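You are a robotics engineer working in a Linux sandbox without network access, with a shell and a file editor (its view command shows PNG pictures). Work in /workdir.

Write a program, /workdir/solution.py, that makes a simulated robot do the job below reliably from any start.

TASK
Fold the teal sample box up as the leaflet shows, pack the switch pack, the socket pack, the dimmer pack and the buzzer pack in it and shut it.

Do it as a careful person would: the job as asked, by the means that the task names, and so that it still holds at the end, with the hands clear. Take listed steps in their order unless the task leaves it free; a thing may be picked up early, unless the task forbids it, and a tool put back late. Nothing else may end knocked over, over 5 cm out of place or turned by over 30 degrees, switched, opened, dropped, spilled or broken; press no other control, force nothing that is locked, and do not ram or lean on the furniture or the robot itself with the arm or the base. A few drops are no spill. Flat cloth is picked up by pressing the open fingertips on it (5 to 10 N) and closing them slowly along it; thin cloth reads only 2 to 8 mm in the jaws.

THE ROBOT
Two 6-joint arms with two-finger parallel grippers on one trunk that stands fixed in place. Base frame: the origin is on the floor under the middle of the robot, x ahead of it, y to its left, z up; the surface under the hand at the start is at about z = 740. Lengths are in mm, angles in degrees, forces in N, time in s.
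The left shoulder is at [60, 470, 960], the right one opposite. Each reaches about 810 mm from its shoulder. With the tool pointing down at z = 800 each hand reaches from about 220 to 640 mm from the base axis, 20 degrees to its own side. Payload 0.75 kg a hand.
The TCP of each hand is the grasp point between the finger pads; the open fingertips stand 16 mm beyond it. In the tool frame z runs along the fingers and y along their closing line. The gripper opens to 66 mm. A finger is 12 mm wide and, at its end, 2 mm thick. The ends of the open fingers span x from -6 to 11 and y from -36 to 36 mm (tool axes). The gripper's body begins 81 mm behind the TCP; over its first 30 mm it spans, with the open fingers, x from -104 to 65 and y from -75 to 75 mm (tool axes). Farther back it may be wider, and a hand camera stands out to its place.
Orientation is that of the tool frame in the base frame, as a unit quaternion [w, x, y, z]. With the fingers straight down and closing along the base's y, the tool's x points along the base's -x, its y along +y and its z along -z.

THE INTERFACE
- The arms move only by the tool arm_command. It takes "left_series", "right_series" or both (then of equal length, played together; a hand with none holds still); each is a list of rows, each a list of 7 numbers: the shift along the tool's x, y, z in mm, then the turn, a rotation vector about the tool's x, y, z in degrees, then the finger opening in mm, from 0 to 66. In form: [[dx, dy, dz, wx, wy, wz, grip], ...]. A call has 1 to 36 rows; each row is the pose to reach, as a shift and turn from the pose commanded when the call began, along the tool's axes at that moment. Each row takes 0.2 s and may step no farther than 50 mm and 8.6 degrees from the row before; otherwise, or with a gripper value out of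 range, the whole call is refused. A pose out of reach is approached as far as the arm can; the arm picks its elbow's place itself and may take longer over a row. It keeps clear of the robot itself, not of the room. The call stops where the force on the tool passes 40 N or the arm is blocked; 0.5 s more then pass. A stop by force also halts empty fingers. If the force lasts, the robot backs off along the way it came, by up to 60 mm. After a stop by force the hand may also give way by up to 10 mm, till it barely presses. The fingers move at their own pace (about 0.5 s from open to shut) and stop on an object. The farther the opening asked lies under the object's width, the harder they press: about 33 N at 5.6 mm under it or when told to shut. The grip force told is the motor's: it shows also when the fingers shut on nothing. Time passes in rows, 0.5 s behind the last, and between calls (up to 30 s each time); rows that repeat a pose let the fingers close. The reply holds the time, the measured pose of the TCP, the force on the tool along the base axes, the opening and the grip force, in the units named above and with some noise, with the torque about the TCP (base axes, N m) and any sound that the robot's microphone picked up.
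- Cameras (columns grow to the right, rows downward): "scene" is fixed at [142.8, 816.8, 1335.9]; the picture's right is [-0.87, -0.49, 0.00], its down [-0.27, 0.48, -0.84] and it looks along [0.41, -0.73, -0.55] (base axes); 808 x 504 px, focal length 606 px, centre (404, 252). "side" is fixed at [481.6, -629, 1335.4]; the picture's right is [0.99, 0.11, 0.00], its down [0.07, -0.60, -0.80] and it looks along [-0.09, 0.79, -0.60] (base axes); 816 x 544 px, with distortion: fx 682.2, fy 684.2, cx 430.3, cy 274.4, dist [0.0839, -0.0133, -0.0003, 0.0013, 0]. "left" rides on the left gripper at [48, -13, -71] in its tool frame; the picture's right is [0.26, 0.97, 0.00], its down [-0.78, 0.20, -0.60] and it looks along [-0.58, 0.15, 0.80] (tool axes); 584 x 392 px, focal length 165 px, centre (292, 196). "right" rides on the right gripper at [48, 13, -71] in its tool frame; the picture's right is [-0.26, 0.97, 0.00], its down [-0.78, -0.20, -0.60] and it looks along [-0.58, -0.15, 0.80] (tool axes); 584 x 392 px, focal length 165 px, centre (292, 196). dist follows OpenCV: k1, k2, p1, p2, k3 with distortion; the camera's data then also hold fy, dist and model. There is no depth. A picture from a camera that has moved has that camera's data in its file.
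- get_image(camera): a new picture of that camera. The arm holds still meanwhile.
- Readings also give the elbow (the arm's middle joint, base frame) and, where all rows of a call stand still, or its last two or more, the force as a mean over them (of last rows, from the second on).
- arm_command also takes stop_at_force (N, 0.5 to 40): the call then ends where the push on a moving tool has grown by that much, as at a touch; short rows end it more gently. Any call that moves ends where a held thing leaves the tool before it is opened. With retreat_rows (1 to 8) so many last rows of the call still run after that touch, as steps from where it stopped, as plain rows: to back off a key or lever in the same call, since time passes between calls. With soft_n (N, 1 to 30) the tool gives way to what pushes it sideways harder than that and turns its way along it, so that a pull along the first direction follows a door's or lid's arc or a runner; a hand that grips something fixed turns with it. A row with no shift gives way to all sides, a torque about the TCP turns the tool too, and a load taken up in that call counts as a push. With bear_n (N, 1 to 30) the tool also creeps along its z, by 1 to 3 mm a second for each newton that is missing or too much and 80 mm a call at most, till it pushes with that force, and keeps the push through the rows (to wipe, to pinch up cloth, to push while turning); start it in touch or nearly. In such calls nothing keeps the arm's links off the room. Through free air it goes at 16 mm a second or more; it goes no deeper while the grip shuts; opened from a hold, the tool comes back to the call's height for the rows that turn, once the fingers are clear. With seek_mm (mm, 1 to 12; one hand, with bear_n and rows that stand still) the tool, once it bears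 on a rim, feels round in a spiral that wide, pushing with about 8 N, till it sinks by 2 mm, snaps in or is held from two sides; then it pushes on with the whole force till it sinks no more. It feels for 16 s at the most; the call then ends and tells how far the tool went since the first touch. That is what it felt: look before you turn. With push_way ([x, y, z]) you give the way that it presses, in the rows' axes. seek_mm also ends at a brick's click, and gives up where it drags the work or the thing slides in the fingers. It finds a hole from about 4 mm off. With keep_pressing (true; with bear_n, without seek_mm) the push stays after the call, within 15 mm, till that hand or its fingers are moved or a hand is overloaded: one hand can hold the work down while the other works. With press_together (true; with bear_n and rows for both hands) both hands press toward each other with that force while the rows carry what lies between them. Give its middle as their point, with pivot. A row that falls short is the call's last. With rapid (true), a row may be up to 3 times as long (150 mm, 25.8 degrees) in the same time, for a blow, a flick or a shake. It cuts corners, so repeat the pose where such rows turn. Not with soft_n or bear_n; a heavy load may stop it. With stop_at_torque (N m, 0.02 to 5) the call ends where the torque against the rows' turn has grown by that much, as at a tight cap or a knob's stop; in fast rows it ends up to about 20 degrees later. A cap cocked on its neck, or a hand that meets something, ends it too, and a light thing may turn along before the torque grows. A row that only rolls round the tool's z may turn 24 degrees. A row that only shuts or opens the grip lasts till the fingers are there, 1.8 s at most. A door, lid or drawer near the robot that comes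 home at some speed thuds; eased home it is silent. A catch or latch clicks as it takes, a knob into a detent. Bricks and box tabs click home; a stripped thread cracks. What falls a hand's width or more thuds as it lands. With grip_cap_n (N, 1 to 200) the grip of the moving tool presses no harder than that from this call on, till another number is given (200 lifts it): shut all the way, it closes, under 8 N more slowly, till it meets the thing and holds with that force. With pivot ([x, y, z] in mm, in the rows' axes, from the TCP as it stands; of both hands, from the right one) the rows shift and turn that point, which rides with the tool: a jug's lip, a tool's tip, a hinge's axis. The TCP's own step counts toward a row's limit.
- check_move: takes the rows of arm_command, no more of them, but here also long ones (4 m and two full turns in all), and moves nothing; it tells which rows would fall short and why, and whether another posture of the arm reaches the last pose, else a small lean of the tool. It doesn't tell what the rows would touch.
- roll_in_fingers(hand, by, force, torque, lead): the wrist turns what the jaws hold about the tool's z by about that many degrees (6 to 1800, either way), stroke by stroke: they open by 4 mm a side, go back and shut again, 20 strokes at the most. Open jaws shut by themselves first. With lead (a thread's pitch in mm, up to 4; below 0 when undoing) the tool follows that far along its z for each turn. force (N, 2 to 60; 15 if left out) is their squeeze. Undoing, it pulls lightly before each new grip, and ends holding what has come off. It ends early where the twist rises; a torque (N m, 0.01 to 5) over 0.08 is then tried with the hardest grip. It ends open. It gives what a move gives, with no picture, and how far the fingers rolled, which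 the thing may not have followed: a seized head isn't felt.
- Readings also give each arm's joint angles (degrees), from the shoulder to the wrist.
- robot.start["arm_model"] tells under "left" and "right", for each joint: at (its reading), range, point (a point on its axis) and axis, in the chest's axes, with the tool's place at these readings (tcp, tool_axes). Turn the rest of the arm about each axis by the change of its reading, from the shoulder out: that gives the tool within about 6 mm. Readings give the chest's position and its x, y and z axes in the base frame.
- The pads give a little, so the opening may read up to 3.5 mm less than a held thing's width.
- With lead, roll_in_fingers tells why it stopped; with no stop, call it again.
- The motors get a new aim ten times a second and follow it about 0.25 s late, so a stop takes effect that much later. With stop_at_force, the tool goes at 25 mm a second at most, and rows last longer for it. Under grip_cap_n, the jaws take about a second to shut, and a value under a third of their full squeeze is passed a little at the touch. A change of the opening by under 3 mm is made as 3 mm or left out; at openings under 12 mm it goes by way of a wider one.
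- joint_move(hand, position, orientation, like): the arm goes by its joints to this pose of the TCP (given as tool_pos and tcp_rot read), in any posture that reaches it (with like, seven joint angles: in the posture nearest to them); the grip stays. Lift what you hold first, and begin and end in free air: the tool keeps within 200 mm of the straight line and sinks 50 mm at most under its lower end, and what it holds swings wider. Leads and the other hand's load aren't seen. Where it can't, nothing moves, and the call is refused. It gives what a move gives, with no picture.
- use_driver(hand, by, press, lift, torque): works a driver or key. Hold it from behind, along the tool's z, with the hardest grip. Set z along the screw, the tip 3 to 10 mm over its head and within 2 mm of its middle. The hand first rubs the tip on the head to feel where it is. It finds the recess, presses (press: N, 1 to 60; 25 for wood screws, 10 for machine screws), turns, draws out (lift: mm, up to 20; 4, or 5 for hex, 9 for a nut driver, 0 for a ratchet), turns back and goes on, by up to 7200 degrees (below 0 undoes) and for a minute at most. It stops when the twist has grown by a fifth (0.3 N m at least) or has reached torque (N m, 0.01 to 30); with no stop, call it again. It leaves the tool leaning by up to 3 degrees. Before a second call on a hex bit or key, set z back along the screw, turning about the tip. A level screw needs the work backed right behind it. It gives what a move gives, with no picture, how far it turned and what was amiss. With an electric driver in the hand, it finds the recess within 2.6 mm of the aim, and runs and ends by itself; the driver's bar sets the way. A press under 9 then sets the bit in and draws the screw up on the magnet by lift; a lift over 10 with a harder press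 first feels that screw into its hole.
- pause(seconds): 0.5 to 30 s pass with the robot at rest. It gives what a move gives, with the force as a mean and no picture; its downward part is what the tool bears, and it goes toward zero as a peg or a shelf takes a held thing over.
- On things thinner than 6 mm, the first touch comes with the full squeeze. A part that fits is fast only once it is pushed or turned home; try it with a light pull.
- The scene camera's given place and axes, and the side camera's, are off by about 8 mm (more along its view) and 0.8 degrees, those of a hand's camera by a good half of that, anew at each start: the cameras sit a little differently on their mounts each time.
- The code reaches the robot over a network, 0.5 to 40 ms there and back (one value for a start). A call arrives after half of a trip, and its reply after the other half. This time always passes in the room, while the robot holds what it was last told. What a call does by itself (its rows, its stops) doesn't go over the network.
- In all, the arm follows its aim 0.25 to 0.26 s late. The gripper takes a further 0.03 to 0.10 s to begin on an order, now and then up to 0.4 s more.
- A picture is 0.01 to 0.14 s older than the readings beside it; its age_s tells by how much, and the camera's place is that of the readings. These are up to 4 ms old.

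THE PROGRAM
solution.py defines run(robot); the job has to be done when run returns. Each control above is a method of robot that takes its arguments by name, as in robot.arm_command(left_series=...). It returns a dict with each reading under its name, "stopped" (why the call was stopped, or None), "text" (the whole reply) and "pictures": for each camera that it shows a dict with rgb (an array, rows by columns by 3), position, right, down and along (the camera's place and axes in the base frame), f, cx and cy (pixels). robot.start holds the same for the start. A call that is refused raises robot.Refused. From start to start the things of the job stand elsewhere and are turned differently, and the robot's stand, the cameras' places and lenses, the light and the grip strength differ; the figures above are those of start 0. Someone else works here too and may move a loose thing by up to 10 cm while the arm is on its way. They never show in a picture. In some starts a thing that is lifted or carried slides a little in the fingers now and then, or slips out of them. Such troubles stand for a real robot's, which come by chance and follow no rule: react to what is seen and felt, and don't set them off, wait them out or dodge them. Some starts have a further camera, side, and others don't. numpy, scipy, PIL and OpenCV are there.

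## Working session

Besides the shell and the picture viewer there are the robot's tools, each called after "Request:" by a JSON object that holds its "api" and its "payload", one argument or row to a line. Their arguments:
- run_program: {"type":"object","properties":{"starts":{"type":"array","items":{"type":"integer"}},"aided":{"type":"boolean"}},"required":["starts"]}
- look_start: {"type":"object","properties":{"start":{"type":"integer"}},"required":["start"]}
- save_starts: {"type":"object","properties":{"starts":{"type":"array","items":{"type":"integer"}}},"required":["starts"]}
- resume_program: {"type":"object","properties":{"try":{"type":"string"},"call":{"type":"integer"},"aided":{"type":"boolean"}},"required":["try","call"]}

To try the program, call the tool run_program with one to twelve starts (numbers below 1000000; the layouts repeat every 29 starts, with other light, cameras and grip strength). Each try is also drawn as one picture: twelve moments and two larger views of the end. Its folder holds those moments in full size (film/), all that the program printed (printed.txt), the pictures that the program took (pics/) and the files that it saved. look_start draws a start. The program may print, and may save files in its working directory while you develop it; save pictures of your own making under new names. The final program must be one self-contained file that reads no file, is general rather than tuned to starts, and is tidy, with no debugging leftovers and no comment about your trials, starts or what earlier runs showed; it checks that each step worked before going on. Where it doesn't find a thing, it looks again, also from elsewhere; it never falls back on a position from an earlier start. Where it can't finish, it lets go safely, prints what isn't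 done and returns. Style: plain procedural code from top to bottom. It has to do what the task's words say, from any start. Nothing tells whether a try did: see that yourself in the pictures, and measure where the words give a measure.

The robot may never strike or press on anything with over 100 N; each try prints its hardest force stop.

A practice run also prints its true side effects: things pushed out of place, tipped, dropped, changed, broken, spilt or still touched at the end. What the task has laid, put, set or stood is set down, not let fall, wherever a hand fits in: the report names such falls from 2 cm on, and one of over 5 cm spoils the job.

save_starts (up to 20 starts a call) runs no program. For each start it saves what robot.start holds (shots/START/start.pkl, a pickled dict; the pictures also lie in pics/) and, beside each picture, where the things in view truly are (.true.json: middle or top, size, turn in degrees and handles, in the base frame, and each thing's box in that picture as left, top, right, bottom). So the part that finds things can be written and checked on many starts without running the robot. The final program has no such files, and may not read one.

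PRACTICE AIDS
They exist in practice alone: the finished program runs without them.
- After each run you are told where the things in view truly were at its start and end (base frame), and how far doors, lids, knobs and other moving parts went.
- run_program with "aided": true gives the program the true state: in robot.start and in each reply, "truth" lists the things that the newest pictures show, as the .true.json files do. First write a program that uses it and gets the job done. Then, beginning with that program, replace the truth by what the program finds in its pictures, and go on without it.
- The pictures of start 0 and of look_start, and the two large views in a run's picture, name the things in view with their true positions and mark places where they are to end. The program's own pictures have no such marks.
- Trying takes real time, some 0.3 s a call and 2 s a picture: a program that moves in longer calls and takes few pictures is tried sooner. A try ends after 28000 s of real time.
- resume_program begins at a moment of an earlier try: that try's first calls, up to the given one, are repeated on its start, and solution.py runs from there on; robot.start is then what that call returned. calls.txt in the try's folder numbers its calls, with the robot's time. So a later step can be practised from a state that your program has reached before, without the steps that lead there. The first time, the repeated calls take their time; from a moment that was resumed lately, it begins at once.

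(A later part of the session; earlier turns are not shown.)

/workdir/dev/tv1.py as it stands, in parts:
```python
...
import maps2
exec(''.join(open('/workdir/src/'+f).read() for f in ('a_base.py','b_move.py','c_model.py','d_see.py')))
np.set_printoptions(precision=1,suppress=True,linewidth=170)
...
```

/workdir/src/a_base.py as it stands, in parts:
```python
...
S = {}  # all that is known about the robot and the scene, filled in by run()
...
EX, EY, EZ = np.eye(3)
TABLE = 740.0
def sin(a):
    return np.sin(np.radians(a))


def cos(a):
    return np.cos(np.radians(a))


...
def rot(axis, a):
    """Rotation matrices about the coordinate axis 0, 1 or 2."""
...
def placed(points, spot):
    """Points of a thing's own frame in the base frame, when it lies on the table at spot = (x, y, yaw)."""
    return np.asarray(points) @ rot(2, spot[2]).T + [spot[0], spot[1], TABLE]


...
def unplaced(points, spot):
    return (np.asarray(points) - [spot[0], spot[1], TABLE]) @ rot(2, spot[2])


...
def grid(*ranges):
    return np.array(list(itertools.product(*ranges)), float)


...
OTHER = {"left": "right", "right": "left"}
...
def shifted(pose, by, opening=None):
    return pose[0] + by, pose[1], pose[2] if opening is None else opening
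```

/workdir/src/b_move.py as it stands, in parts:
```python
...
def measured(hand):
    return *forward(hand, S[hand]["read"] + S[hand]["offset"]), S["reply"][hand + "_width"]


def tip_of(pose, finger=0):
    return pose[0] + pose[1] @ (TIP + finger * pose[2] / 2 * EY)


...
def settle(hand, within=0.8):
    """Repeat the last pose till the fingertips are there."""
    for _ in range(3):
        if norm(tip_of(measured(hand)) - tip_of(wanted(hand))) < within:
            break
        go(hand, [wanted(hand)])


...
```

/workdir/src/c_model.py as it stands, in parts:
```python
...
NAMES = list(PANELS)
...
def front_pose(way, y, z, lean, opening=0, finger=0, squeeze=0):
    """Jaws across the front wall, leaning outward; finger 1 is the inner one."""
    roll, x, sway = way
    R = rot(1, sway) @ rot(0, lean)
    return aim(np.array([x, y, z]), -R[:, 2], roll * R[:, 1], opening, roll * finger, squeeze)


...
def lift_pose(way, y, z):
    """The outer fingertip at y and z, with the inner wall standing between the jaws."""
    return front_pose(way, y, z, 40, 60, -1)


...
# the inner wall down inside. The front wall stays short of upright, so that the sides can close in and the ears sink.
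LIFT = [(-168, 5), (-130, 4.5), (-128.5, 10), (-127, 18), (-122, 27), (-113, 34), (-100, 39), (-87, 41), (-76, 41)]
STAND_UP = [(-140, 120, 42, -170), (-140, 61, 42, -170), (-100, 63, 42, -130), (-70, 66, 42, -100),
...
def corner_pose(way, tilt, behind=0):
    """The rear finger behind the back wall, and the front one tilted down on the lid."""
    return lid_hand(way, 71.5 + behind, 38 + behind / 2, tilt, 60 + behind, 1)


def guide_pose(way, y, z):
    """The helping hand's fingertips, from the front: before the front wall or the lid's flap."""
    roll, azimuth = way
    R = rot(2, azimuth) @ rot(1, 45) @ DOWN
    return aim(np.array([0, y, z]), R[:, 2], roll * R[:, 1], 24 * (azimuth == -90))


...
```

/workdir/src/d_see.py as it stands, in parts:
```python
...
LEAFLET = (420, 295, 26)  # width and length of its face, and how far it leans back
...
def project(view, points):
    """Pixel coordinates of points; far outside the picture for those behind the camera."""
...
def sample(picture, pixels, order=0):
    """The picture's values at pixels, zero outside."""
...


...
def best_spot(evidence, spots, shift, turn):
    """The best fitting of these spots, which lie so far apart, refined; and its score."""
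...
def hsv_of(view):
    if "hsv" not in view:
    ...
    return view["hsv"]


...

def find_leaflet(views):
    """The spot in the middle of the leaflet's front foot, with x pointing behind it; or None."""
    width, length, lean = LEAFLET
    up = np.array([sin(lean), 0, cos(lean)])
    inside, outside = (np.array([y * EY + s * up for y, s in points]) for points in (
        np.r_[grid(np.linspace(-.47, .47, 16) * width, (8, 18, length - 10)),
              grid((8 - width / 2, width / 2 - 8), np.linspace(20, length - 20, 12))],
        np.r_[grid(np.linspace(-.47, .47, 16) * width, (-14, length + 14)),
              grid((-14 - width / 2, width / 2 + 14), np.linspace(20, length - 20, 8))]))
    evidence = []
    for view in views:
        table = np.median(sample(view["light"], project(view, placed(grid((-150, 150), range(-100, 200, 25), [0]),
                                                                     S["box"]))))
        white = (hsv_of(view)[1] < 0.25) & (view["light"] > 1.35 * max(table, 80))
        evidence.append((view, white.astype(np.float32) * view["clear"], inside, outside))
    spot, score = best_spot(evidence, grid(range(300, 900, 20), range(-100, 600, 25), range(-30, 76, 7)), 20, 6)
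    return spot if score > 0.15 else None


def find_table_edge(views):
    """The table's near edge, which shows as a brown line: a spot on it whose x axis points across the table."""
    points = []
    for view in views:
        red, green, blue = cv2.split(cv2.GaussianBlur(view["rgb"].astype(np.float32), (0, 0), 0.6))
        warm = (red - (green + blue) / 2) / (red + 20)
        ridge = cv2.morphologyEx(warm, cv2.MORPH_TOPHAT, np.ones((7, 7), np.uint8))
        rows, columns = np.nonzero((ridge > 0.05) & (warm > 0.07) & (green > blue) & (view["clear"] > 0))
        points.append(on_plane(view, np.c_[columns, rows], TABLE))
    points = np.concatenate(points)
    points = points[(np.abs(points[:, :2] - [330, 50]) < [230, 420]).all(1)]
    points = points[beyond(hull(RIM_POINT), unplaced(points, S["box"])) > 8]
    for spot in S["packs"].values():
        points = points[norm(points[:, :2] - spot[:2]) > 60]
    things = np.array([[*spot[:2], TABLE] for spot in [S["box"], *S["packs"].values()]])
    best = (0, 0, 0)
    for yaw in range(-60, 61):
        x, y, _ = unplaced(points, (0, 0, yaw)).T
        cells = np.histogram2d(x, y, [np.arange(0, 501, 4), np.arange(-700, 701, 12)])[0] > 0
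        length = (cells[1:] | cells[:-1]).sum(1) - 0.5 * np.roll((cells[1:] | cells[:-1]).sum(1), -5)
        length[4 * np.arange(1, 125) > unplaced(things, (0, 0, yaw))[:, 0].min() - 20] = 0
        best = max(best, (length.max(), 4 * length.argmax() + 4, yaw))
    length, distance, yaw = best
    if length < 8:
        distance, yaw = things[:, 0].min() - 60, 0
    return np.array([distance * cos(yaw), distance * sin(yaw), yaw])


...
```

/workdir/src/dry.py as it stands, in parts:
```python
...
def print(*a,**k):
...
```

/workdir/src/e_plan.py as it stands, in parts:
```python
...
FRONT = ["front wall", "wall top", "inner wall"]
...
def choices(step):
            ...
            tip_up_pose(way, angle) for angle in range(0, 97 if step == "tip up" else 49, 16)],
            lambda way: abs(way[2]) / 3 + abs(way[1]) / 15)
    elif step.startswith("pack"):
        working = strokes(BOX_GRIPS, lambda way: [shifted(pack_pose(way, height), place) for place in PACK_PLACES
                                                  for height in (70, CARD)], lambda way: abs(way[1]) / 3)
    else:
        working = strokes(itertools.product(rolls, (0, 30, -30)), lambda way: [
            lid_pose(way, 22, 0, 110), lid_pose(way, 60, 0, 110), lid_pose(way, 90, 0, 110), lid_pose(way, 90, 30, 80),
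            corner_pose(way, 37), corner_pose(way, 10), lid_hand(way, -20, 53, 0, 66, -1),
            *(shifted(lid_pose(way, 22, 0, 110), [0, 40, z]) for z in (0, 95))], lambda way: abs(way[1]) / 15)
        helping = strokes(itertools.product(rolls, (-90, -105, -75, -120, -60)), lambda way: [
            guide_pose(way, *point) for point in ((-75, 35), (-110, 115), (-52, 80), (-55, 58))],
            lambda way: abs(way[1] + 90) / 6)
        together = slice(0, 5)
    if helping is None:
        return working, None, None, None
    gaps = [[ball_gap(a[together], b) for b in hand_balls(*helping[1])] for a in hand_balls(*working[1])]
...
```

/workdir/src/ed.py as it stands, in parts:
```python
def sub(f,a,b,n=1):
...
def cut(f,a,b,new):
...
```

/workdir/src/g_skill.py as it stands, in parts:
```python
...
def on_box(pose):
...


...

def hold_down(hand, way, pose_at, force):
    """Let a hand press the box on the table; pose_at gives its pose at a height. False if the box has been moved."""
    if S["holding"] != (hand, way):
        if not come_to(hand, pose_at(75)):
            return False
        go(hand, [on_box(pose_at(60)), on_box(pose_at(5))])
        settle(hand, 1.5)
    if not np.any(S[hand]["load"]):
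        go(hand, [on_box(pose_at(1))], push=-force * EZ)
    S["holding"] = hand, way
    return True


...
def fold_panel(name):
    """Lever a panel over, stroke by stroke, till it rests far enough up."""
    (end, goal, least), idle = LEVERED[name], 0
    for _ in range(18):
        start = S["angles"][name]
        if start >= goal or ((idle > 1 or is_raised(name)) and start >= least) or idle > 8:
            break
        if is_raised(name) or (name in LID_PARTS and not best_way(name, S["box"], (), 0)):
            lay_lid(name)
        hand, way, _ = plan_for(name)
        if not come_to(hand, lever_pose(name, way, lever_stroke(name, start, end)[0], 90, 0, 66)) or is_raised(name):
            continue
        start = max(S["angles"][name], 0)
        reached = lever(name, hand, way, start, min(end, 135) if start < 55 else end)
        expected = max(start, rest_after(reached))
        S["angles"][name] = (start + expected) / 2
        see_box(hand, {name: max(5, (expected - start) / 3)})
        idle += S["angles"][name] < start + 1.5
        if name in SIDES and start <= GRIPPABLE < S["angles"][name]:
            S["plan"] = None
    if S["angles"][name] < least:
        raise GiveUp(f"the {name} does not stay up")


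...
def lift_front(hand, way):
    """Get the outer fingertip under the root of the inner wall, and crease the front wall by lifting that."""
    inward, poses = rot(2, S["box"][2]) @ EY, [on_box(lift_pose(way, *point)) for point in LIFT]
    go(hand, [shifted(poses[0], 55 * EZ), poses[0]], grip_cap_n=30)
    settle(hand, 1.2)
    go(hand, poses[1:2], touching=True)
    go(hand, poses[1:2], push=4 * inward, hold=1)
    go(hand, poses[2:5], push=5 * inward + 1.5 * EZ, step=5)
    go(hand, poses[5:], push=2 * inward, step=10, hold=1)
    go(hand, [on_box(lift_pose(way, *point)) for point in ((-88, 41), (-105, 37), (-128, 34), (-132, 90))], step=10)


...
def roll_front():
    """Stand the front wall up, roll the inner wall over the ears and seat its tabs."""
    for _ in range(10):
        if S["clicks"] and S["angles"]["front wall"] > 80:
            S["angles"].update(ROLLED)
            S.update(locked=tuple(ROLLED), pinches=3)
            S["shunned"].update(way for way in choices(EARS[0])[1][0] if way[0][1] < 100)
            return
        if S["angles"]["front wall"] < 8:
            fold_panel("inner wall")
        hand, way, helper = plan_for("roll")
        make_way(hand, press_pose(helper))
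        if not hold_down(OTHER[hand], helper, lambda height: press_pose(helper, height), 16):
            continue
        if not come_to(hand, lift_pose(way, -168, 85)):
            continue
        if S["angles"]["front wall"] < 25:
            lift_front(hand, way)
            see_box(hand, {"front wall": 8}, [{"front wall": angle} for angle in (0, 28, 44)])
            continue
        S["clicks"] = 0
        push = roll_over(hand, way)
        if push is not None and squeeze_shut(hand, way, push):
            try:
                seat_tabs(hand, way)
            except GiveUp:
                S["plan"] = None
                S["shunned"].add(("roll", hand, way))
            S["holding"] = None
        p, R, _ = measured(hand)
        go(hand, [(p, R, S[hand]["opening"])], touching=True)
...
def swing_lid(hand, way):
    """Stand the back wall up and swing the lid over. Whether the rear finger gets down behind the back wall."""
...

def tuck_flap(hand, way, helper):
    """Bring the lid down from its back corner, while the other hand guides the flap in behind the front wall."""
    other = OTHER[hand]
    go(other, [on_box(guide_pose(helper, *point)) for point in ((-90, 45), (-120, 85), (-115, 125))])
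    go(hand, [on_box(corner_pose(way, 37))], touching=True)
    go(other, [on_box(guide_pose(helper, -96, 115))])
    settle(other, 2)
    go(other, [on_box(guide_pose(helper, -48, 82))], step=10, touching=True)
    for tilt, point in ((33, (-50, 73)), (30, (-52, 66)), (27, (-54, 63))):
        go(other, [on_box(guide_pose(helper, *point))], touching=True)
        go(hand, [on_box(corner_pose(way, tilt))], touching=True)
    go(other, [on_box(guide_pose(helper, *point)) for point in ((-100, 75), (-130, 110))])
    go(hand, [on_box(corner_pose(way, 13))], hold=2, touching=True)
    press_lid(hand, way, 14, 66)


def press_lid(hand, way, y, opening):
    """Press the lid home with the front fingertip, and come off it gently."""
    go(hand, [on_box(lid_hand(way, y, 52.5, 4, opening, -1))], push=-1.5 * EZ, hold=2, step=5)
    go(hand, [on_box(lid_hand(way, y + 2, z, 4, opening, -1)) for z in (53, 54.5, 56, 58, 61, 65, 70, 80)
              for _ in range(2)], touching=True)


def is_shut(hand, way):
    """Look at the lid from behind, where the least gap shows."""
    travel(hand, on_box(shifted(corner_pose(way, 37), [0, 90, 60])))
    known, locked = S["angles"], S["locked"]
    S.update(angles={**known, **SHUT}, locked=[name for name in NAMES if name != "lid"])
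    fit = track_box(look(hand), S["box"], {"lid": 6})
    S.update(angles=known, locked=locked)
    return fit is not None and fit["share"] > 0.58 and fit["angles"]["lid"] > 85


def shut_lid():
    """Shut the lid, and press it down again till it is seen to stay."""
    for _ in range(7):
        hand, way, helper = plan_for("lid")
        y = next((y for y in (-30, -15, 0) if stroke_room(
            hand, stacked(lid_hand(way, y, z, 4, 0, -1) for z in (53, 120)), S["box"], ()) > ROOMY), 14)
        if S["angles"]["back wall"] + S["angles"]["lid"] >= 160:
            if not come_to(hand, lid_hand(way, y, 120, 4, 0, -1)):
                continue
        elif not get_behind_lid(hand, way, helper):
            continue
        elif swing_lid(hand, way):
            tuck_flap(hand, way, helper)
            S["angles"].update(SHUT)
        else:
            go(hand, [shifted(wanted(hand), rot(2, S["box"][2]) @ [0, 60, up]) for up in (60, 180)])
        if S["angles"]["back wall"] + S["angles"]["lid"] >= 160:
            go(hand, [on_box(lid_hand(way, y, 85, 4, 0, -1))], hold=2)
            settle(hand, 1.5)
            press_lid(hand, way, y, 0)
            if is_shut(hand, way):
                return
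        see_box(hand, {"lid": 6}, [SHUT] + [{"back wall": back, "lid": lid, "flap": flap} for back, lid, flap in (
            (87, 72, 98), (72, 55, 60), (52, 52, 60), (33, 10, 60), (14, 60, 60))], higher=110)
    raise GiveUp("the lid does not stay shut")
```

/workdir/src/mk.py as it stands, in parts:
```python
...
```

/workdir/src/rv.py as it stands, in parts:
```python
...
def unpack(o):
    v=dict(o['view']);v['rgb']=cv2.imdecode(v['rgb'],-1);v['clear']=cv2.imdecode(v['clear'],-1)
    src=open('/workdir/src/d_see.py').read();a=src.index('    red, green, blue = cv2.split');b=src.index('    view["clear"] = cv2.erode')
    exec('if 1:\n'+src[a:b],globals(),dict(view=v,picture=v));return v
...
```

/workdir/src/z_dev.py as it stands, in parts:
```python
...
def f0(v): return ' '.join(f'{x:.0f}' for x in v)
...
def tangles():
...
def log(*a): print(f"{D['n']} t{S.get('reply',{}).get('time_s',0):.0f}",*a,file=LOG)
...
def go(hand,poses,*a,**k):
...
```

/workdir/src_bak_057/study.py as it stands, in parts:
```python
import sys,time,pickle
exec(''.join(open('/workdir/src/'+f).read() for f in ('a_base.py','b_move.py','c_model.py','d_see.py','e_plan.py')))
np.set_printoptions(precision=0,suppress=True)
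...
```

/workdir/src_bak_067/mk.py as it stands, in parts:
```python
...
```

```bash
cd /workdir/src; cat > /tmp/e.py <<'E'
from ed import *
cut('d_see.py','def find_leaflet(views):','def find_table_edge','''def find_leaflet(views):
    """The spot in the middle of the leaflet's front foot, with x pointing behind it; or None."""
    width, length, lean = LEAFLET
    up = np.array([sin(lean), 0, cos(lean)])
    margin, middle, outside = (np.array([y * EY + s * up for y, s in points]) for points in (
        np.r_[grid(np.linspace(-.47, .47, 16) * width, (8, 18, length - 10)),
              grid((8 - width / 2, width / 2 - 8), np.linspace(20, length - 20, 12))],
        grid(np.linspace(-.4, .4, 6) * width, np.linspace(.15, .7, 4) * length),
        np.r_[grid(np.linspace(-.47, .47, 16) * width, (-14, length + 14)),
              grid((-14 - width / 2, width / 2 + 14), np.linspace(20, length - 20, 8))]))
    evidence = []
    for view in views:
        table = np.median(sample(view["light"], project(view, placed(grid((-150, 150), range(-100, 200, 25), [0]),
                                                                     S["box"]))))
        white, teal = (mask.astype(np.float32) * view["clear"] for mask in (
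            (hsv_of(view)[1] < 0.25) & (view["light"] > 1.35 * max(table, 80)), view["teal"] > 0.2))
        drawings = 2.5 * np.minimum(cv2.blur(white, (21, 21)), cv2.blur(teal, (21, 21))).clip(0, 0.2)
        evidence += [(view, white, margin, outside), (view, drawings, middle, outside)]
    spot, score = best_spot(evidence, grid(range(300, 900, 20), range(-100, 600, 25), range(-30, 76, 7)), 20, 6)
    return spot if score > 0.08 else None


''')
cut('g_skill.py','def tuck_flap(','def press_lid(','''def guide_flap(hand, way, helper, start):
    """Lower the lid while the other hand keeps its flap in. False if the flap stands on the front wall."""
    other = OTHER[hand]
    go(hand, [on_box(corner_pose(way, start))], touching=True)
    go(other, [on_box(guide_pose(helper, -96, 118))])
    settle(other, 2)
    go(other, [on_box(guide_pose(helper, -47, 85))], step=10, touching=True)
    for tilt, y, z in ((36, -49, 79), (33, -50, 73), (30, -52, 66), (27, -54, 63), (23, -58, 62)):
        go(other, [on_box(guide_pose(helper, y, z))], touching=True)
        if z < 75 and tip_of(measured(other))[2] > TABLE + 79:
            return False
        go(hand, [on_box(corner_pose(way, tilt))], touching=True)
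    return True


def tuck_flap(hand, way, helper):
    """Bring the lid down from its back corner. Whether its flap goes in behind the front wall."""
    go(OTHER[hand], [on_box(guide_pose(helper, *point)) for point in ((-90, 45), (-120, 85), (-115, 125))])
    for start in (40, 46):
        inside = guide_flap(hand, way, helper, start)
        go(OTHER[hand], [on_box(guide_pose(helper, *point)) for point in ((-100, 75), (-130, 110))])
        if inside:
            go(hand, [on_box(corner_pose(way, 13))], hold=2, touching=True)
            press_lid(hand, way, 14, 66)
            return True
    return False


''')
sub('g_skill.py','''        elif swing_lid(hand, way):
            tuck_flap(hand, way, helper)
''','''        elif swing_lid(hand, way) and tuck_flap(hand, way, helper):
''')
sub('g_skill.py','''    return fit is not None and fit["share"] > 0.58 and fit["angles"]["lid"] > 85''','''    return fit is not None and fit["share"] > 0.58 and fit["angles"]["lid"] > 85 and (
        np.diag(fit["spread"])[9 + NAMES.index("lid")] < 2 ** 2)''')
sub('e_plan.py','corner_pose(way, 37), corner_pose(way, 10)','corner_pose(way, 40), corner_pose(way, 10)')
E
cat ed.py; PYTHONPATH=. python3 /tmp/e.py
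cat > exp_front.py <<'E'
def trial(hand,way,dy=0,dz=0,lean=40,p1=4,p2=5,up=1.5,rel=False):
    inward=rot(2,S["box"][2])@EY
    P=lambda y,z:on_box(front_pose(way,y+dy,z+dz,lean,60,-1))
    poses=[P(*p) for p in LIFT]
    go(hand,[shifted(poses[0],3*EZ),poses[0]],grip_cap_n=30);settle(hand,1.2)
    go(hand,poses[1:2],touching=True)
    st=lambda:f"{f0(unplaced(tip_of(measured(hand),-1),S['box'])[1:])} "+'/'.join(f"{tangles()[1].get(n,-1):.0f}" for n in FRONT)
    a=st()
    go(hand,poses[1:2],push=p1*inward,hold=1);b=st()
    go(hand,poses[2:4],push=p2*inward+up*EZ,step=5,hold=1);c=st()
    go(hand,[P(-136,8),P(-168,8)],step=10)
    return f"{a} | {b} | {c}"
def experiment():
    hand,way,_=S['plan'][2]
    go(hand,[on_box(lift_pose(way,-168,60))])
    for k,v in VARIANTS:
        r=trial(hand,way,**v);log('TRIAL',k,r);print(k,r)
VARIANTS=[('base',{}),('z-3',dict(dz=-3)),('base',{}),('y+3',dict(dy=3)),('lean48',dict(lean=48)),('z-6',dict(dz=-6)),('y+6',dict(dy=6)),('y3z3',dict(dy=3,dz=-3)),('p2',dict(p2=2)),('up4',dict(up=4)),('lean34',dict(lean=34)),('base',{})]
E
python3 mk.py 6 082_start1157 6 lift_front2 exp_front.py
```

```text
def sub(f,a,b,n=1):
    s=open(f).read();assert a in s,(f,a);open(f,'w').write(s.replace(a,b) if n==0 else s.replace(a,b,n))
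def cut(f,a,b,new):
    s=open(f).read();i=s.index(a);j=s.index(b,i) if b else len(s);open(f,'w').write(s[:i]+new+s[j:])
resume 082_start1157 358
```

Request:
{"api": "resume_program", "payload": {
  "try": "082_start1157",
  "call": 358,
  "aided": true
}}

```text
start 1157: the program ran to its end; ended at 704 s after 85 calls; force stops 0; side effects: none; picture: runs/084_start1157/film.png
truly, at the start (base frame, mm): teal sample box middle [510.0, 190.0, 741.0], turned -4.0 degrees; switch pack middle [366.0, -48.0, 755.0], turned 116.0 degrees; teal sample box inside top [510.0, 191.0, 743.0], turned -4.0 degrees; socket pack middle [613.0, -98.0, 755.0], turned -72.0 degrees; dimmer pack middle [457.0, -281.0, 755.0], turned 162.0 degrees; buzzer pack middle [557.0, -176.0, 755.0], turned -8.0 degrees; teal sample box inner wall middle [500.0, 39.0, 741.0], turned to -0.0 degrees (shut 90.0, open 0.0); teal sample box left front ear middle [395.0, 102.0, 741.0], turned to -0.0 degrees (shut 90.0, open 0.0); teal sample box wall top middle [502.0, 67.0, 741.0], turned to -0.0 degrees (shut 90.0, open 0.0); teal sample box left side middle [401.0, 197.0, 741.0], turned to -0.0 degrees (shut 90.0, open 0.0); teal sample box front wall middle [504.0, 96.0, 741.0], turned to -0.0 degrees (shut 90.0, open 0.0); teal sample box left back ear middle [407.0, 290.0, 741.0], turned to 0.0 degrees (shut 90.0, open 0.0); teal sample box right front ear middle [612.0, 88.0, 741.0], turned to -0.0 degrees (shut 90.0, open 0.0); teal sample box back wall middle [516.0, 284.0, 741.0], turned to -0.0 degrees (shut 90.0, open 0.0)
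truly, at the end (base frame, mm): teal sample box middle [443.0, 119.0, 742.0], turned 30.0 degrees; switch pack middle [366.0, -48.0, 755.0], turned 116.0 degrees; teal sample box inside top [442.0, 120.0, 743.0], turned 30.0 degrees; socket pack middle [613.0, -98.0, 755.0], turned -72.0 degrees; dimmer pack middle [457.0, -281.0, 755.0], turned 162.0 degrees; buzzer pack middle [557.0, -176.0, 755.0], turned -8.0 degrees; teal sample box lid flap middle [310.0, 351.0, 742.0], turned to 0.0 degrees (shut 90.0, open 0.0); teal sample box lid middle [352.0, 278.0, 742.0], turned to -0.0 degrees (shut 90.0, open 0.0); teal sample box left lid wing middle [265.0, 231.0, 742.0], turned to 0.0 degrees (shut 90.0, open 0.0); teal sample box right lid wing middle [435.0, 329.0, 742.0], turned to 0.0 degrees (shut 90.0, open 0.0); teal sample box left back ear middle [356.0, 147.0, 771.0], turned to 86.8 degrees (shut 90.0, open 0.0); teal sample box back wall middle [396.0, 200.0, 742.0], turned to 0.0 degrees (shut 90.0, open 0.0); teal sample box right back ear middle [461.0, 207.0, 770.0], turned to 84.9 degrees (shut 90.0, open 0.0); teal sample box left side middle [366.0, 75.0, 766.0], turned to 79.7 degrees (shut 90.0, open 0.0); teal sample box right side middle [519.0, 162.0, 766.0], turned to 82.1 degrees (shut 90.0, open 0.0); teal sample box left front ear middle [425.0, 29.0, 771.0], turned to 84.4 degrees (shut 90.0, open 0.0)
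truly, parts that move: teal sample box inner wall turns from 90 (shut) to 0 (open) degrees: -0 at the start, -0 to 107.2 on the way, 57.2 at the end; teal sample box left front ear turns from 90 (shut) to 0 (open) degrees: -0 at the start, -11.7 to 155.3 on the way, 84.4 at the end; teal sample box wall top turns from 90 (shut) to 0 (open) degrees: -0 at the start, -0.1 to 15.2 on the way, 5.1 at the end; teal sample box left side turns from 90 (shut) to 0 (open) degrees: -0 at the start, -0 to 140.7 on the way, 79.7 at the end; teal sample box front wall turns from 90 (shut) to 0 (open) degrees: -0 at the start, -15.6 to 20 on the way, 5.8 at the end; teal sample box left back ear turns from 90 (shut) to 0 (open) degrees: 0 at the start, -11.6 to 158.7 on the way, 86.8 at the end; teal sample box right front ear turns from 90 (shut) to 0 (open) degrees: -0 at the start, -20.9 to 155.2 on the way, 84.3 at the end; teal sample box back wall turns from 90 (shut) to 0 (open) degrees: -0 at the start, -0.7 to 1.7 on the way, 0 at the end
base -130 5 -0/4/53 | -127 5 1/5/60 | -122 19 12/7/66
z-3 -130 2 1/5/57 | -125 3 2/5/59 | -122 18 15/6/60
base -132 4 2/5/57 | -127 5 2/5/58 | -122 20 14/7/62
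y+3 -128 5 2/5/57 | -126 5 2/5/58 | -121 20 15/7/65
lean48 -128 5 3/5/57 | -126 6 3/5/57 | -121 23 14/7/66
z-6 -129 -0 3/5/57 | -123 1 4/5/57 | -121 16 16/6/57
y+6 -125 5 3/5/57 | -124 5 4/6/64 | -118 22 20/6/65
y3z3 -127 5 6/5/57 | -123 6 6/5/57 | -120 17 18/5/57
p2 -130 4 6/5/57 | -123 4 6/5/57 | -123 22 14/6/58
up4 -131 4 6/5/57 | -123 5 6/5/57 | -120 29 18/7/65
lean34 -130 4 6/5/57 | -123 5 6/5/57 | -121 19 17/6/57
base -129 5 6/5/57 | -124 7 7/5/57 | -120 20 18/6/57
cpu 1 LS=80 RS=82 LF=84 LB=87 RB=85 BW=0 LID=-0 LW=0 RW=0 FL=0
```

```bash
cd /workdir/src; cat > /tmp/e.py <<'E'
from ed import *
sub('c_model.py','LIFT = [(-168, 5), (-130, 4.5), (-128.5, 10), (-127, 18), (-122, 27),','LIFT = [(-168, 5), (-130, 0.5), (-128.5, 8), (-127, 17), (-122, 27),')
sub('g_skill.py','''    go(hand, poses[1:2], touching=True)
    go(hand, poses[1:2], push=4''','''    go(hand, [on_box(lift_pose(way, -138, 5)), poses[1]], touching=True)
    go(hand, poses[1:2], push=4''')
sub('g_skill.py','''    for _ in range(10):
        if S["clicks"] and''','''    for attempt in range(10):
        if S["clicks"] and''')
sub('g_skill.py','''for angle in (0, 28, 44)])
            continue
''','''for angle in (0, 28, 44)])
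            if attempt % 3 == 2 and S["angles"]["front wall"] < 12:
                shun(("roll", hand, way))
            continue
''')
sub('g_skill.py','''                S["plan"] = None
                S["shunned"].add(("roll", hand, way))
''','''                shun(("roll", hand, way))
''')
sub('g_skill.py','''                S["plan"] = None
                S["shunned"].add(helper)
''','''                shun(helper)
''')
sub('g_skill.py','''def hold_down(''','''def shun(way):
    """Plan anew, and prefer other ways to this one."""
    S["plan"] = None
    S["shunned"].add(way)


def hold_down(''')
E
PYTHONPATH=. python3 /tmp/e.py; cat > exp_front.py <<'E'
def experiment():
    hand,way,_=S['plan'][2]
    lift_front(hand,way)
E
python3 mk.py 6 082_start1157 6 lift_front2 exp_front.py
```

```text
resume 082_start1157 358
```

Request:
{"api": "resume_program", "payload": {
  "try": "082_start1157",
  "call": 358,
  "aided": true
}}

```text
start 1157: the program ran to its end; ended at 624 s after 10 calls; force stops 0; side effects: none; picture: runs/085_start1157/film.png
truly, at the start (base frame, mm): teal sample box middle [510.0, 190.0, 741.0], turned -4.0 degrees; switch pack middle [366.0, -48.0, 755.0], turned 116.0 degrees; teal sample box inside top [510.0, 191.0, 743.0], turned -4.0 degrees; socket pack middle [613.0, -98.0, 755.0], turned -72.0 degrees; dimmer pack middle [457.0, -281.0, 755.0], turned 162.0 degrees; buzzer pack middle [557.0, -176.0, 755.0], turned -8.0 degrees; teal sample box inner wall middle [500.0, 39.0, 741.0], turned to -0.0 degrees (shut 90.0, open 0.0); teal sample box left front ear middle [395.0, 102.0, 741.0], turned to -0.0 degrees (shut 90.0, open 0.0); teal sample box wall top middle [502.0, 67.0, 741.0], turned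 to -0.0 degrees (shut 90.0, open 0.0); teal sample box left side middle [401.0, 197.0, 741.0], turned to -0.0 degrees (shut 90.0, open 0.0); teal sample box front wall middle [504.0, 96.0, 741.0], turned to -0.0 degrees (shut 90.0, open 0.0); teal sample box left back ear middle [407.0, 290.0, 741.0], turned to 0.0 degrees (shut 90.0, open 0.0); teal sample box right front ear middle [612.0, 88.0, 741.0], turned to -0.0 degrees (shut 90.0, open 0.0); teal sample box back wall middle [516.0, 284.0, 741.0], turned to -0.0 degrees (shut 90.0, open 0.0)
truly, at the end (base frame, mm): teal sample box middle [443.0, 118.0, 742.0], turned 30.0 degrees; switch pack middle [366.0, -48.0, 755.0], turned 116.0 degrees; teal sample box inside top [442.0, 120.0, 743.0], turned 30.0 degrees; socket pack middle [613.0, -98.0, 755.0], turned -72.0 degrees; dimmer pack middle [457.0, -281.0, 755.0], turned 162.0 degrees; buzzer pack middle [557.0, -176.0, 755.0], turned -8.0 degrees; teal sample box lid flap middle [310.0, 351.0, 742.0], turned to 0.0 degrees (shut 90.0, open 0.0); teal sample box lid middle [352.0, 277.0, 742.0], turned to -0.0 degrees (shut 90.0, open 0.0); teal sample box left lid wing middle [265.0, 231.0, 742.0], turned to 0.0 degrees (shut 90.0, open 0.0); teal sample box right lid wing middle [435.0, 329.0, 742.0], turned to 0.0 degrees (shut 90.0, open 0.0); teal sample box left back ear middle [356.0, 146.0, 771.0], turned to 86.8 degrees (shut 90.0, open 0.0); teal sample box back wall middle [396.0, 200.0, 742.0], turned to 0.0 degrees (shut 90.0, open 0.0); teal sample box right back ear middle [461.0, 207.0, 770.0], turned to 84.9 degrees (shut 90.0, open 0.0); teal sample box left side middle [366.0, 74.0, 766.0], turned to 79.7 degrees (shut 90.0, open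 0.0); teal sample box right side middle [519.0, 162.0, 766.0], turned to 82.1 degrees (shut 90.0, open 0.0); teal sample box left front ear middle [425.0, 29.0, 771.0], turned to 84.5 degrees (shut 90.0, open 0.0)
truly, parts that move: teal sample box inner wall turns from 90 (shut) to 0 (open) degrees: -0 at the start, -0 to 72.3 on the way, 52.9 at the end; teal sample box left front ear turns from 90 (shut) to 0 (open) degrees: -0 at the start, -0 to 84.5 on the way, 84.5 at the end; teal sample box wall top turns from 90 (shut) to 0 (open) degrees: -0 at the start, -0 to 7.9 on the way, 3.6 at the end; teal sample box left side turns from 90 (shut) to 0 (open) degrees: -0 at the start, -0 to 79.7 on the way, 79.7 at the end; teal sample box front wall turns from 90 (shut) to 0 (open) degrees: -0 at the start, -0 to 14.1 on the way, 0 at the end; teal sample box left back ear turns from 90 (shut) to 0 (open) degrees: 0 at the start, 0 to 86.8 on the way, 86.8 at the end; teal sample box right front ear turns from 90 (shut) to 0 (open) degrees: -0 at the start, -0 to 84.4 on the way, 84.4 at the end; teal sample box back wall turns from 90 (shut) to 0 (open) degrees: -0 at the start, -0 to -0 on the way, 0 at the end
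cpu 0 LS=80 RS=82 LF=84 LB=87 RB=85 BW=0 LID=-0 LW=0 RW=0 FL=0
```

```bash
cd /workdir; d=$(ls -d runs/08[5-9]* | tail -1); echo $d; cut -c1-140 $d/log.txt
```

```text
runs/085_start1157
359 t604 lift_front:2210 r +[-59 -121 41] -[-46 -167 5] e2.0 w59.5 F16 | 443 118 y30 z1 t0 LS=80 RS=82 LF=84 RF=84 LB=87 RB=85 WT=4 IW=53 sw
360 t605 settle:358 r +[-57 -122 41] -[-44 -167 5] e0.3 w59.5 F14 |  
361 t606 lift_front:2212 r +[-56 -85 38] -[-44 -131 2] e1.3 w59.5 F17 |  
362 t607 lift_front:2213 r +[-57 -81 39] -[-44 -127 3] e3.7 w59.8 F12 | IW=54 
363 t609 lift_front:2214 r +[-56 -74 65] -[-44 -120 29] e2.8 w60.0 F9 | FW=14 WT=8 IW=72 
364 t612 lift_front:2215 r +[-58 -26 80] -[-46 -71 44] e5.8 w59.5 F17 | FW=0 WT=4 IW=59 
365 t615 lift_front:2216 r +[-58 -88 125] -[-45 -133 89] e1.9 w59.5 F9 | IW=53 
366 t617 hands_clear:2603 l +[-9 33 84] -[-1 24 84] e0.9 w12.0 F7 | 443 118 y30 z2 t0 
366 t617  free_path left (12, 0) 0.0s
367 t620 travel:1577 l +[1 293 236] -[-31 236 236] e2.0 w66.0 F11 |  
367 t620  free_path right (15, 0) 0.0s
368 t624 travel:1577 r +[-339 -293 237] -[-372 -350 237] e4.0 w65.5 F12 |  
```

```bash
cd /workdir/src; cat > exp_front.py <<'E'
def trial(hand,way,dy=0,dz=0,p1=4,p2=5,up=1.5,p3=2):
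    inward=rot(2,S["box"][2])@EY
    poses=[on_box(lift_pose(way,y+dy*(0<i<6),z+dz*(0<i<5))) for i,(y,z) in enumerate(LIFT)]
    st=lambda:f"{f0(unplaced(tip_of(measured(hand),-1),S['box'])[1:])} "+'/'.join(f"{tangles()[1].get(n,-1):.0f}" for n in FRONT)
    o=[]
    go(hand,[shifted(poses[0],55*EZ),poses[0]],grip_cap_n=30);settle(hand,1.2)
    go(hand,[on_box(lift_pose(way,-138,5)),poses[1]],touching=True);o.append(st())
    go(hand,poses[1:2],push=p1*inward,hold=1);o.append(st())
    go(hand,poses[2:5],push=p2*inward+up*EZ,step=5);o.append(st())
    go(hand,poses[5:],push=p3*inward,step=10,hold=1);o.append(st())
    go(hand, [on_box(lift_pose(way, *point)) for point in ((-88, 41), (-105, 37), (-128, 34), (-132, 90))], step=10);o.append(st())
    return ' | '.join(o)
def experiment():
    hand,way,_=S['plan'][2]
    for v in VARIANTS:
        print(v,trial(hand,way,**v))
        if tangles()[1]['front wall']>15: break
VARIANTS=[dict(p1=7,p2=8,up=0,p3=4),dict(dy=3,p1=7,p2=8,up=0,p3=4),dict(dy=6,dz=-3,p1=7,p2=8,up=0,p3=4)]
E
python3 mk.py 6 082_start1157 6 lift_front2 exp_front.py
```

```text
resume 082_start1157 358
```

Request:
{"api": "resume_program", "payload": {
  "try": "082_start1157",
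  "call": 358,
  "aided": true
}}

```text
start 1157: the program ran to its end; ended at 636 s after 18 calls; force stops 0; side effects: none; picture: runs/086_start1157/film.png
truly, at the start (base frame, mm): teal sample box middle [510.0, 190.0, 741.0], turned -4.0 degrees; switch pack middle [366.0, -48.0, 755.0], turned 116.0 degrees; teal sample box inside top [510.0, 191.0, 743.0], turned -4.0 degrees; socket pack middle [613.0, -98.0, 755.0], turned -72.0 degrees; dimmer pack middle [457.0, -281.0, 755.0], turned 162.0 degrees; buzzer pack middle [557.0, -176.0, 755.0], turned -8.0 degrees; teal sample box inner wall middle [500.0, 39.0, 741.0], turned to -0.0 degrees (shut 90.0, open 0.0); teal sample box left front ear middle [395.0, 102.0, 741.0], turned to -0.0 degrees (shut 90.0, open 0.0); teal sample box wall top middle [502.0, 67.0, 741.0], turned to -0.0 degrees (shut 90.0, open 0.0); teal sample box left side middle [401.0, 197.0, 741.0], turned to -0.0 degrees (shut 90.0, open 0.0); teal sample box front wall middle [504.0, 96.0, 741.0], turned to -0.0 degrees (shut 90.0, open 0.0); teal sample box left back ear middle [407.0, 290.0, 741.0], turned to 0.0 degrees (shut 90.0, open 0.0); teal sample box right front ear middle [612.0, 88.0, 741.0], turned to -0.0 degrees (shut 90.0, open 0.0); teal sample box back wall middle [516.0, 284.0, 741.0], turned to -0.0 degrees (shut 90.0, open 0.0)
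truly, at the end (base frame, mm): teal sample box middle [443.0, 118.0, 742.0], turned 30.0 degrees; switch pack middle [366.0, -48.0, 755.0], turned 116.0 degrees; teal sample box inside top [442.0, 120.0, 743.0], turned 30.0 degrees; socket pack middle [613.0, -98.0, 755.0], turned -72.0 degrees; dimmer pack middle [457.0, -281.0, 755.0], turned 162.0 degrees; buzzer pack middle [557.0, -176.0, 755.0], turned -8.0 degrees; teal sample box lid flap middle [310.0, 351.0, 742.0], turned to 0.0 degrees (shut 90.0, open 0.0); teal sample box lid middle [352.0, 277.0, 742.0], turned to -0.0 degrees (shut 90.0, open 0.0); teal sample box left lid wing middle [265.0, 231.0, 742.0], turned to 0.0 degrees (shut 90.0, open 0.0); teal sample box right lid wing middle [435.0, 329.0, 742.0], turned to 0.0 degrees (shut 90.0, open 0.0); teal sample box left back ear middle [356.0, 146.0, 771.0], turned to 86.8 degrees (shut 90.0, open 0.0); teal sample box back wall middle [396.0, 200.0, 742.0], turned to 0.0 degrees (shut 90.0, open 0.0); teal sample box right back ear middle [461.0, 207.0, 770.0], turned to 84.9 degrees (shut 90.0, open 0.0); teal sample box left side middle [366.0, 74.0, 766.0], turned to 79.2 degrees (shut 90.0, open 0.0); teal sample box right side middle [519.0, 162.0, 766.0], turned to 81.4 degrees (shut 90.0, open 0.0); teal sample box left front ear middle [424.0, 29.0, 772.0], turned to 85.0 degrees (shut 90.0, open 0.0)
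truly, parts that move: teal sample box inner wall turns from 90 (shut) to 0 (open) degrees: -0 at the start, -0 to 67.7 on the way, 46.7 at the end; teal sample box left front ear turns from 90 (shut) to 0 (open) degrees: -0 at the start, -0 to 87 on the way, 85 at the end; teal sample box wall top turns from 90 (shut) to 0 (open) degrees: -0 at the start, -0 to 7.1 on the way, 4.4 at the end; teal sample box left side turns from 90 (shut) to 0 (open) degrees: -0 at the start, -0 to 79.7 on the way, 79.2 at the end; teal sample box front wall turns from 90 (shut) to 0 (open) degrees: -0 at the start, -0 to 79.4 on the way, 36.7 at the end; teal sample box left back ear turns from 90 (shut) to 0 (open) degrees: 0 at the start, 0 to 86.8 on the way, 86.8 at the end; teal sample box right front ear turns from 90 (shut) to 0 (open) degrees: -0 at the start, -0 to 87.4 on the way, 84.9 at the end; teal sample box back wall turns from 90 (shut) to 0 (open) degrees: -0 at the start, -0 to -0 on the way, 0 at the end
{'p1': 7, 'p2': 8, 'up': 0, 'p3': 4} -131 2 -0/4/53 | -125 4 1/5/62 | -118 27 21/7/68 | -67 48 5/4/58 | -133 93 3/3/47
{'dy': 3, 'p1': 7, 'p2': 8, 'up': 0, 'p3': 4} -129 -0 3/3/47 | -120 0 8/3/47 | -110 25 34/4/47 | -74 45 79/4/47 | -133 90 37/4/47
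cpu 0 LS=79 RS=81 LF=85 LB=87 RB=85 BW=0 LID=-0 LW=0 RW=0 FL=0
```

```bash
cd /workdir/src; sed -i 's/push=p1\*inward,hold=1/push=p1*inward-down*EZ,hold=1/; s/p3=2):/p3=2,down=0):/; s/^VARIANTS=.*/VARIANTS=[dict(dy=2,p1=7,down=3,p2=6,up=0,p3=2)]*3/' exp_front.py; python3 mk.py 6 082_start1157 6 lift_front2 exp_front.py
```

```text
resume 082_start1157 358
```

Request:
{"api": "resume_program", "payload": {
  "try": "082_start1157",
  "call": 358,
  "aided": true
}}

```text
start 1157: the program ran to its end; ended at 624 s after 10 calls; force stops 0; side effects: none; picture: runs/087_start1157/film.png
truly, at the start (base frame, mm): teal sample box middle [510.0, 190.0, 741.0], turned -4.0 degrees; switch pack middle [366.0, -48.0, 755.0], turned 116.0 degrees; teal sample box inside top [510.0, 191.0, 743.0], turned -4.0 degrees; socket pack middle [613.0, -98.0, 755.0], turned -72.0 degrees; dimmer pack middle [457.0, -281.0, 755.0], turned 162.0 degrees; buzzer pack middle [557.0, -176.0, 755.0], turned -8.0 degrees; teal sample box inner wall middle [500.0, 39.0, 741.0], turned to -0.0 degrees (shut 90.0, open 0.0); teal sample box left front ear middle [395.0, 102.0, 741.0], turned to -0.0 degrees (shut 90.0, open 0.0); teal sample box wall top middle [502.0, 67.0, 741.0], turned to -0.0 degrees (shut 90.0, open 0.0); teal sample box left side middle [401.0, 197.0, 741.0], turned to -0.0 degrees (shut 90.0, open 0.0); teal sample box front wall middle [504.0, 96.0, 741.0], turned to -0.0 degrees (shut 90.0, open 0.0); teal sample box left back ear middle [407.0, 290.0, 741.0], turned to 0.0 degrees (shut 90.0, open 0.0); teal sample box right front ear middle [612.0, 88.0, 741.0], turned to -0.0 degrees (shut 90.0, open 0.0); teal sample box back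 wall middle [516.0, 284.0, 741.0], turned to -0.0 degrees (shut 90.0, open 0.0)
truly, at the end (base frame, mm): teal sample box middle [443.0, 118.0, 742.0], turned 30.0 degrees; switch pack middle [366.0, -48.0, 755.0], turned 116.0 degrees; teal sample box inside top [442.0, 120.0, 743.0], turned 30.0 degrees; socket pack middle [613.0, -98.0, 755.0], turned -72.0 degrees; dimmer pack middle [457.0, -281.0, 755.0], turned 162.0 degrees; buzzer pack middle [557.0, -176.0, 755.0], turned -8.0 degrees; teal sample box lid flap middle [310.0, 351.0, 742.0], turned to 0.0 degrees (shut 90.0, open 0.0); teal sample box lid middle [352.0, 277.0, 742.0], turned to -0.0 degrees (shut 90.0, open 0.0); teal sample box left lid wing middle [265.0, 231.0, 742.0], turned to 0.0 degrees (shut 90.0, open 0.0); teal sample box right lid wing middle [435.0, 329.0, 742.0], turned to 0.0 degrees (shut 90.0, open 0.0); teal sample box left back ear middle [356.0, 146.0, 771.0], turned to 86.8 degrees (shut 90.0, open 0.0); teal sample box back wall middle [396.0, 200.0, 742.0], turned to 0.0 degrees (shut 90.0, open 0.0); teal sample box right back ear middle [461.0, 207.0, 770.0], turned to 84.9 degrees (shut 90.0, open 0.0); teal sample box left side middle [366.0, 74.0, 766.0], turned to 79.7 degrees (shut 90.0, open 0.0); teal sample box right side middle [519.0, 162.0, 766.0], turned to 82.0 degrees (shut 90.0, open 0.0); teal sample box left front ear middle [425.0, 29.0, 771.0], turned to 84.5 degrees (shut 90.0, open 0.0)
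truly, parts that move: teal sample box inner wall turns from 90 (shut) to 0 (open) degrees: -0 at the start, -0 to 55.2 on the way, 55.2 at the end; teal sample box left front ear turns from 90 (shut) to 0 (open) degrees: -0 at the start, -0 to 84.5 on the way, 84.5 at the end; teal sample box wall top turns from 90 (shut) to 0 (open) degrees: -0 at the start, -0 to 6.3 on the way, 5.2 at the end; teal sample box left side turns from 90 (shut) to 0 (open) degrees: -0 at the start, -0 to 79.7 on the way, 79.7 at the end; teal sample box front wall turns from 90 (shut) to 0 (open) degrees: -0 at the start, -0 to 65.9 on the way, 30.3 at the end; teal sample box left back ear turns from 90 (shut) to 0 (open) degrees: 0 at the start, 0 to 86.8 on the way, 86.8 at the end; teal sample box right front ear turns from 90 (shut) to 0 (open) degrees: -0 at the start, -0 to 84.9 on the way, 84.8 at the end; teal sample box back wall turns from 90 (shut) to 0 (open) degrees: -0 at the start, -0 to -0 on the way, 0 at the end
{'dy': 2, 'p1': 7, 'down': 3, 'p2': 6, 'up': 0, 'p3': 2} -127 2 -0/4/53 | -124 -2 0/4/53 | -117 24 26/6/53 | -87 51 66/6/55 | -134 89 30/5/55
cpu 0 LS=80 RS=82 LF=84 LB=87 RB=85 BW=0 LID=-0 LW=0 RW=0 FL=0
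```

```bash
cd /workdir/src; cat > /tmp/e.py <<'E'
from ed import *
sub('c_model.py','(-130, 0.5), (-128.5, 8), (-127, 17), (-122, 27), (-113, 34),','(-128, 0.5), (-126.5, 8), (-125, 17), (-120, 27), (-111, 34),')
sub('g_skill.py','''push=4 * inward, hold=1)
    go(hand, poses[2:5], push=5 * inward + 1.5 * EZ, step=5)
    go(hand, poses[5:], push=2 * inward,''','''push=7 * inward - 3 * EZ, hold=1)
    go(hand, poses[2:5], push=6 * inward, step=5)
    go(hand, poses[5:], push=3 * inward,''')
sub('g_skill.py','"""Get the outer fingertip under the root of the inner wall, and crease the front wall by lifting that."""','"""Slide the outer fingertip along the table under the inner wall\'s root, and lift the front wall by that."""')
E
PYTHONPATH=. python3 /tmp/e.py; python3 mk.py final; awk 'length>120' ../solution.py; python3 -m pyflakes ../solution.py 2>&1 | head; grep -n "truth\|open(\|pickle" ../solution.py; wc ../solution.py; (seq 0 28 | xargs -n 15 -P 2 env OMP_NUM_THREADS=1 timeout 500 python3 study.py) 2>&1 | cut -c1-110 | tail -32
```

```text
python3.13: No module named pyflakes
  2639  17579 130520 ../solution.py
0 ->[376. 159.  15.]L1 roR16 ->[437. 159.  16.]L1 liL27 7
15 ->[368. 157.  15.]L1 roR19 ->[442. 161.  14.]L1 liL27 13
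1 lsL7 ->[358. 156.  15.]L1 roR22 ->[393. 133.   0.]L1 liL39 7
16 inL6 ->[355. 158.  15.]L1 roR4 ->[446. 151.  15.]L1 liL28 6
2 ->[338. 141.  16.]L1 roR15 ->[398. 121.   0.]L1 liL39 5
17 ->[379. 118.  15.]L1 roR20 ->[394. 120.  -1.]L1 liL39 5
3 ->[382. -20.  31.]L1 roR17 ->[354. -16. -16.]L1 ->[388. -19.  16.]L1 liL10 6
18 ->[334. 180.  30.]L1 roR7 ->[444. 183.  15.]L1 liL16 4
4 ->[379.  81. -31.]L1 roR18 ->[354.  41. -14.]L1 liL28 6
5 ->[345. 140.  15.]L1 roR16 ->[391. 115.   0.]L1 liL39 6
19 ->[382. 155.  15.]L1 lfL7 roR17 ->[435. 158.  14.]L1 liL20 10
6 ->[351. 161.  16.]L1 roR12 ->[439. 164.  14.]L1 liL26 5
20 ->[379. 160.  15.]L2 lfL7 inL5 roR15 ->[442. 157.  14.]L1 liL28 10
7 ->[374. 158.  14.]L1 ->[377. 164.  14.]L1 lsL6 roR12 ->[440. 164.  14.]L1 liL26 9
21 ->[397. 137.  14.]L1 roR9 ->[412. 117.   0.]L1 liL39 4
8 lsL3 ->[362. 131.  -0.]L1 roR18 ->[401. 118.   2.]L1 liL39 9
22 ->[372.  78. -29.]L1 roR8 ->[371.  31. -14.]L1 liL32 10
23 ->[402.  48. -16.]L1 roR19 liL30 4
9 ->[ 367.  156. -347.]L2 lfR6 roR19 ->[ 394.  140. -359.]L1 liL39 13
24 lsL3 ->[388. 162.  16.]L1 lfL6 roR11 ->[436. 158.  15.]L1 liL18 10
10 ->[394. 133.  15.]L1 roR10 ->[409. 120.   2.]L1 liL39 4
25 rfL-0 ->[396. -40.  30.]L1 roR20 ->[354.  -2. -13.]L1 ->[347.   2.  -0.]L1 liL16 7
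11 ->[354. 139.  -1.]L1 roR14 ->[397. 123.  -0.]L1 liL39 8
12 ->[375. 159.  15.]L1 lsL4 roR16 ->[441. 158.  15.]L1 liL27 9
26 lsL3 ->[448. 219. -16.]L1 ->[395. 135.  30.]L1 roR26 ->[417. 124.   3.]L1 liL36 12
27 roR11 ->[443. 156.  15.]L1 liL27 4
13 ->[377. 119.  31.]L1 ->[339. 139.  14.]L1 roR20 ->[323.  94.  -1.]L1 ->[487.   6.  45.]L1 ->[428.  19.  16.
14 lfL6 ->[383. 160.  14.]L1 roR13 ->[440. 156.  16.]L1 liL27 10
28 ->[362. 301.  45.]L1 ->[346.   3.  -2.]L2 ->[347.  -1.  13.]L1 roR18 ->[346.  48. -14.]L1 ->[351.  38.  -0.
```

```bash
cd /workdir; cp -r src src_bak_088; cp solution.py tmp/final_088.py
```

```text
(no output)
```

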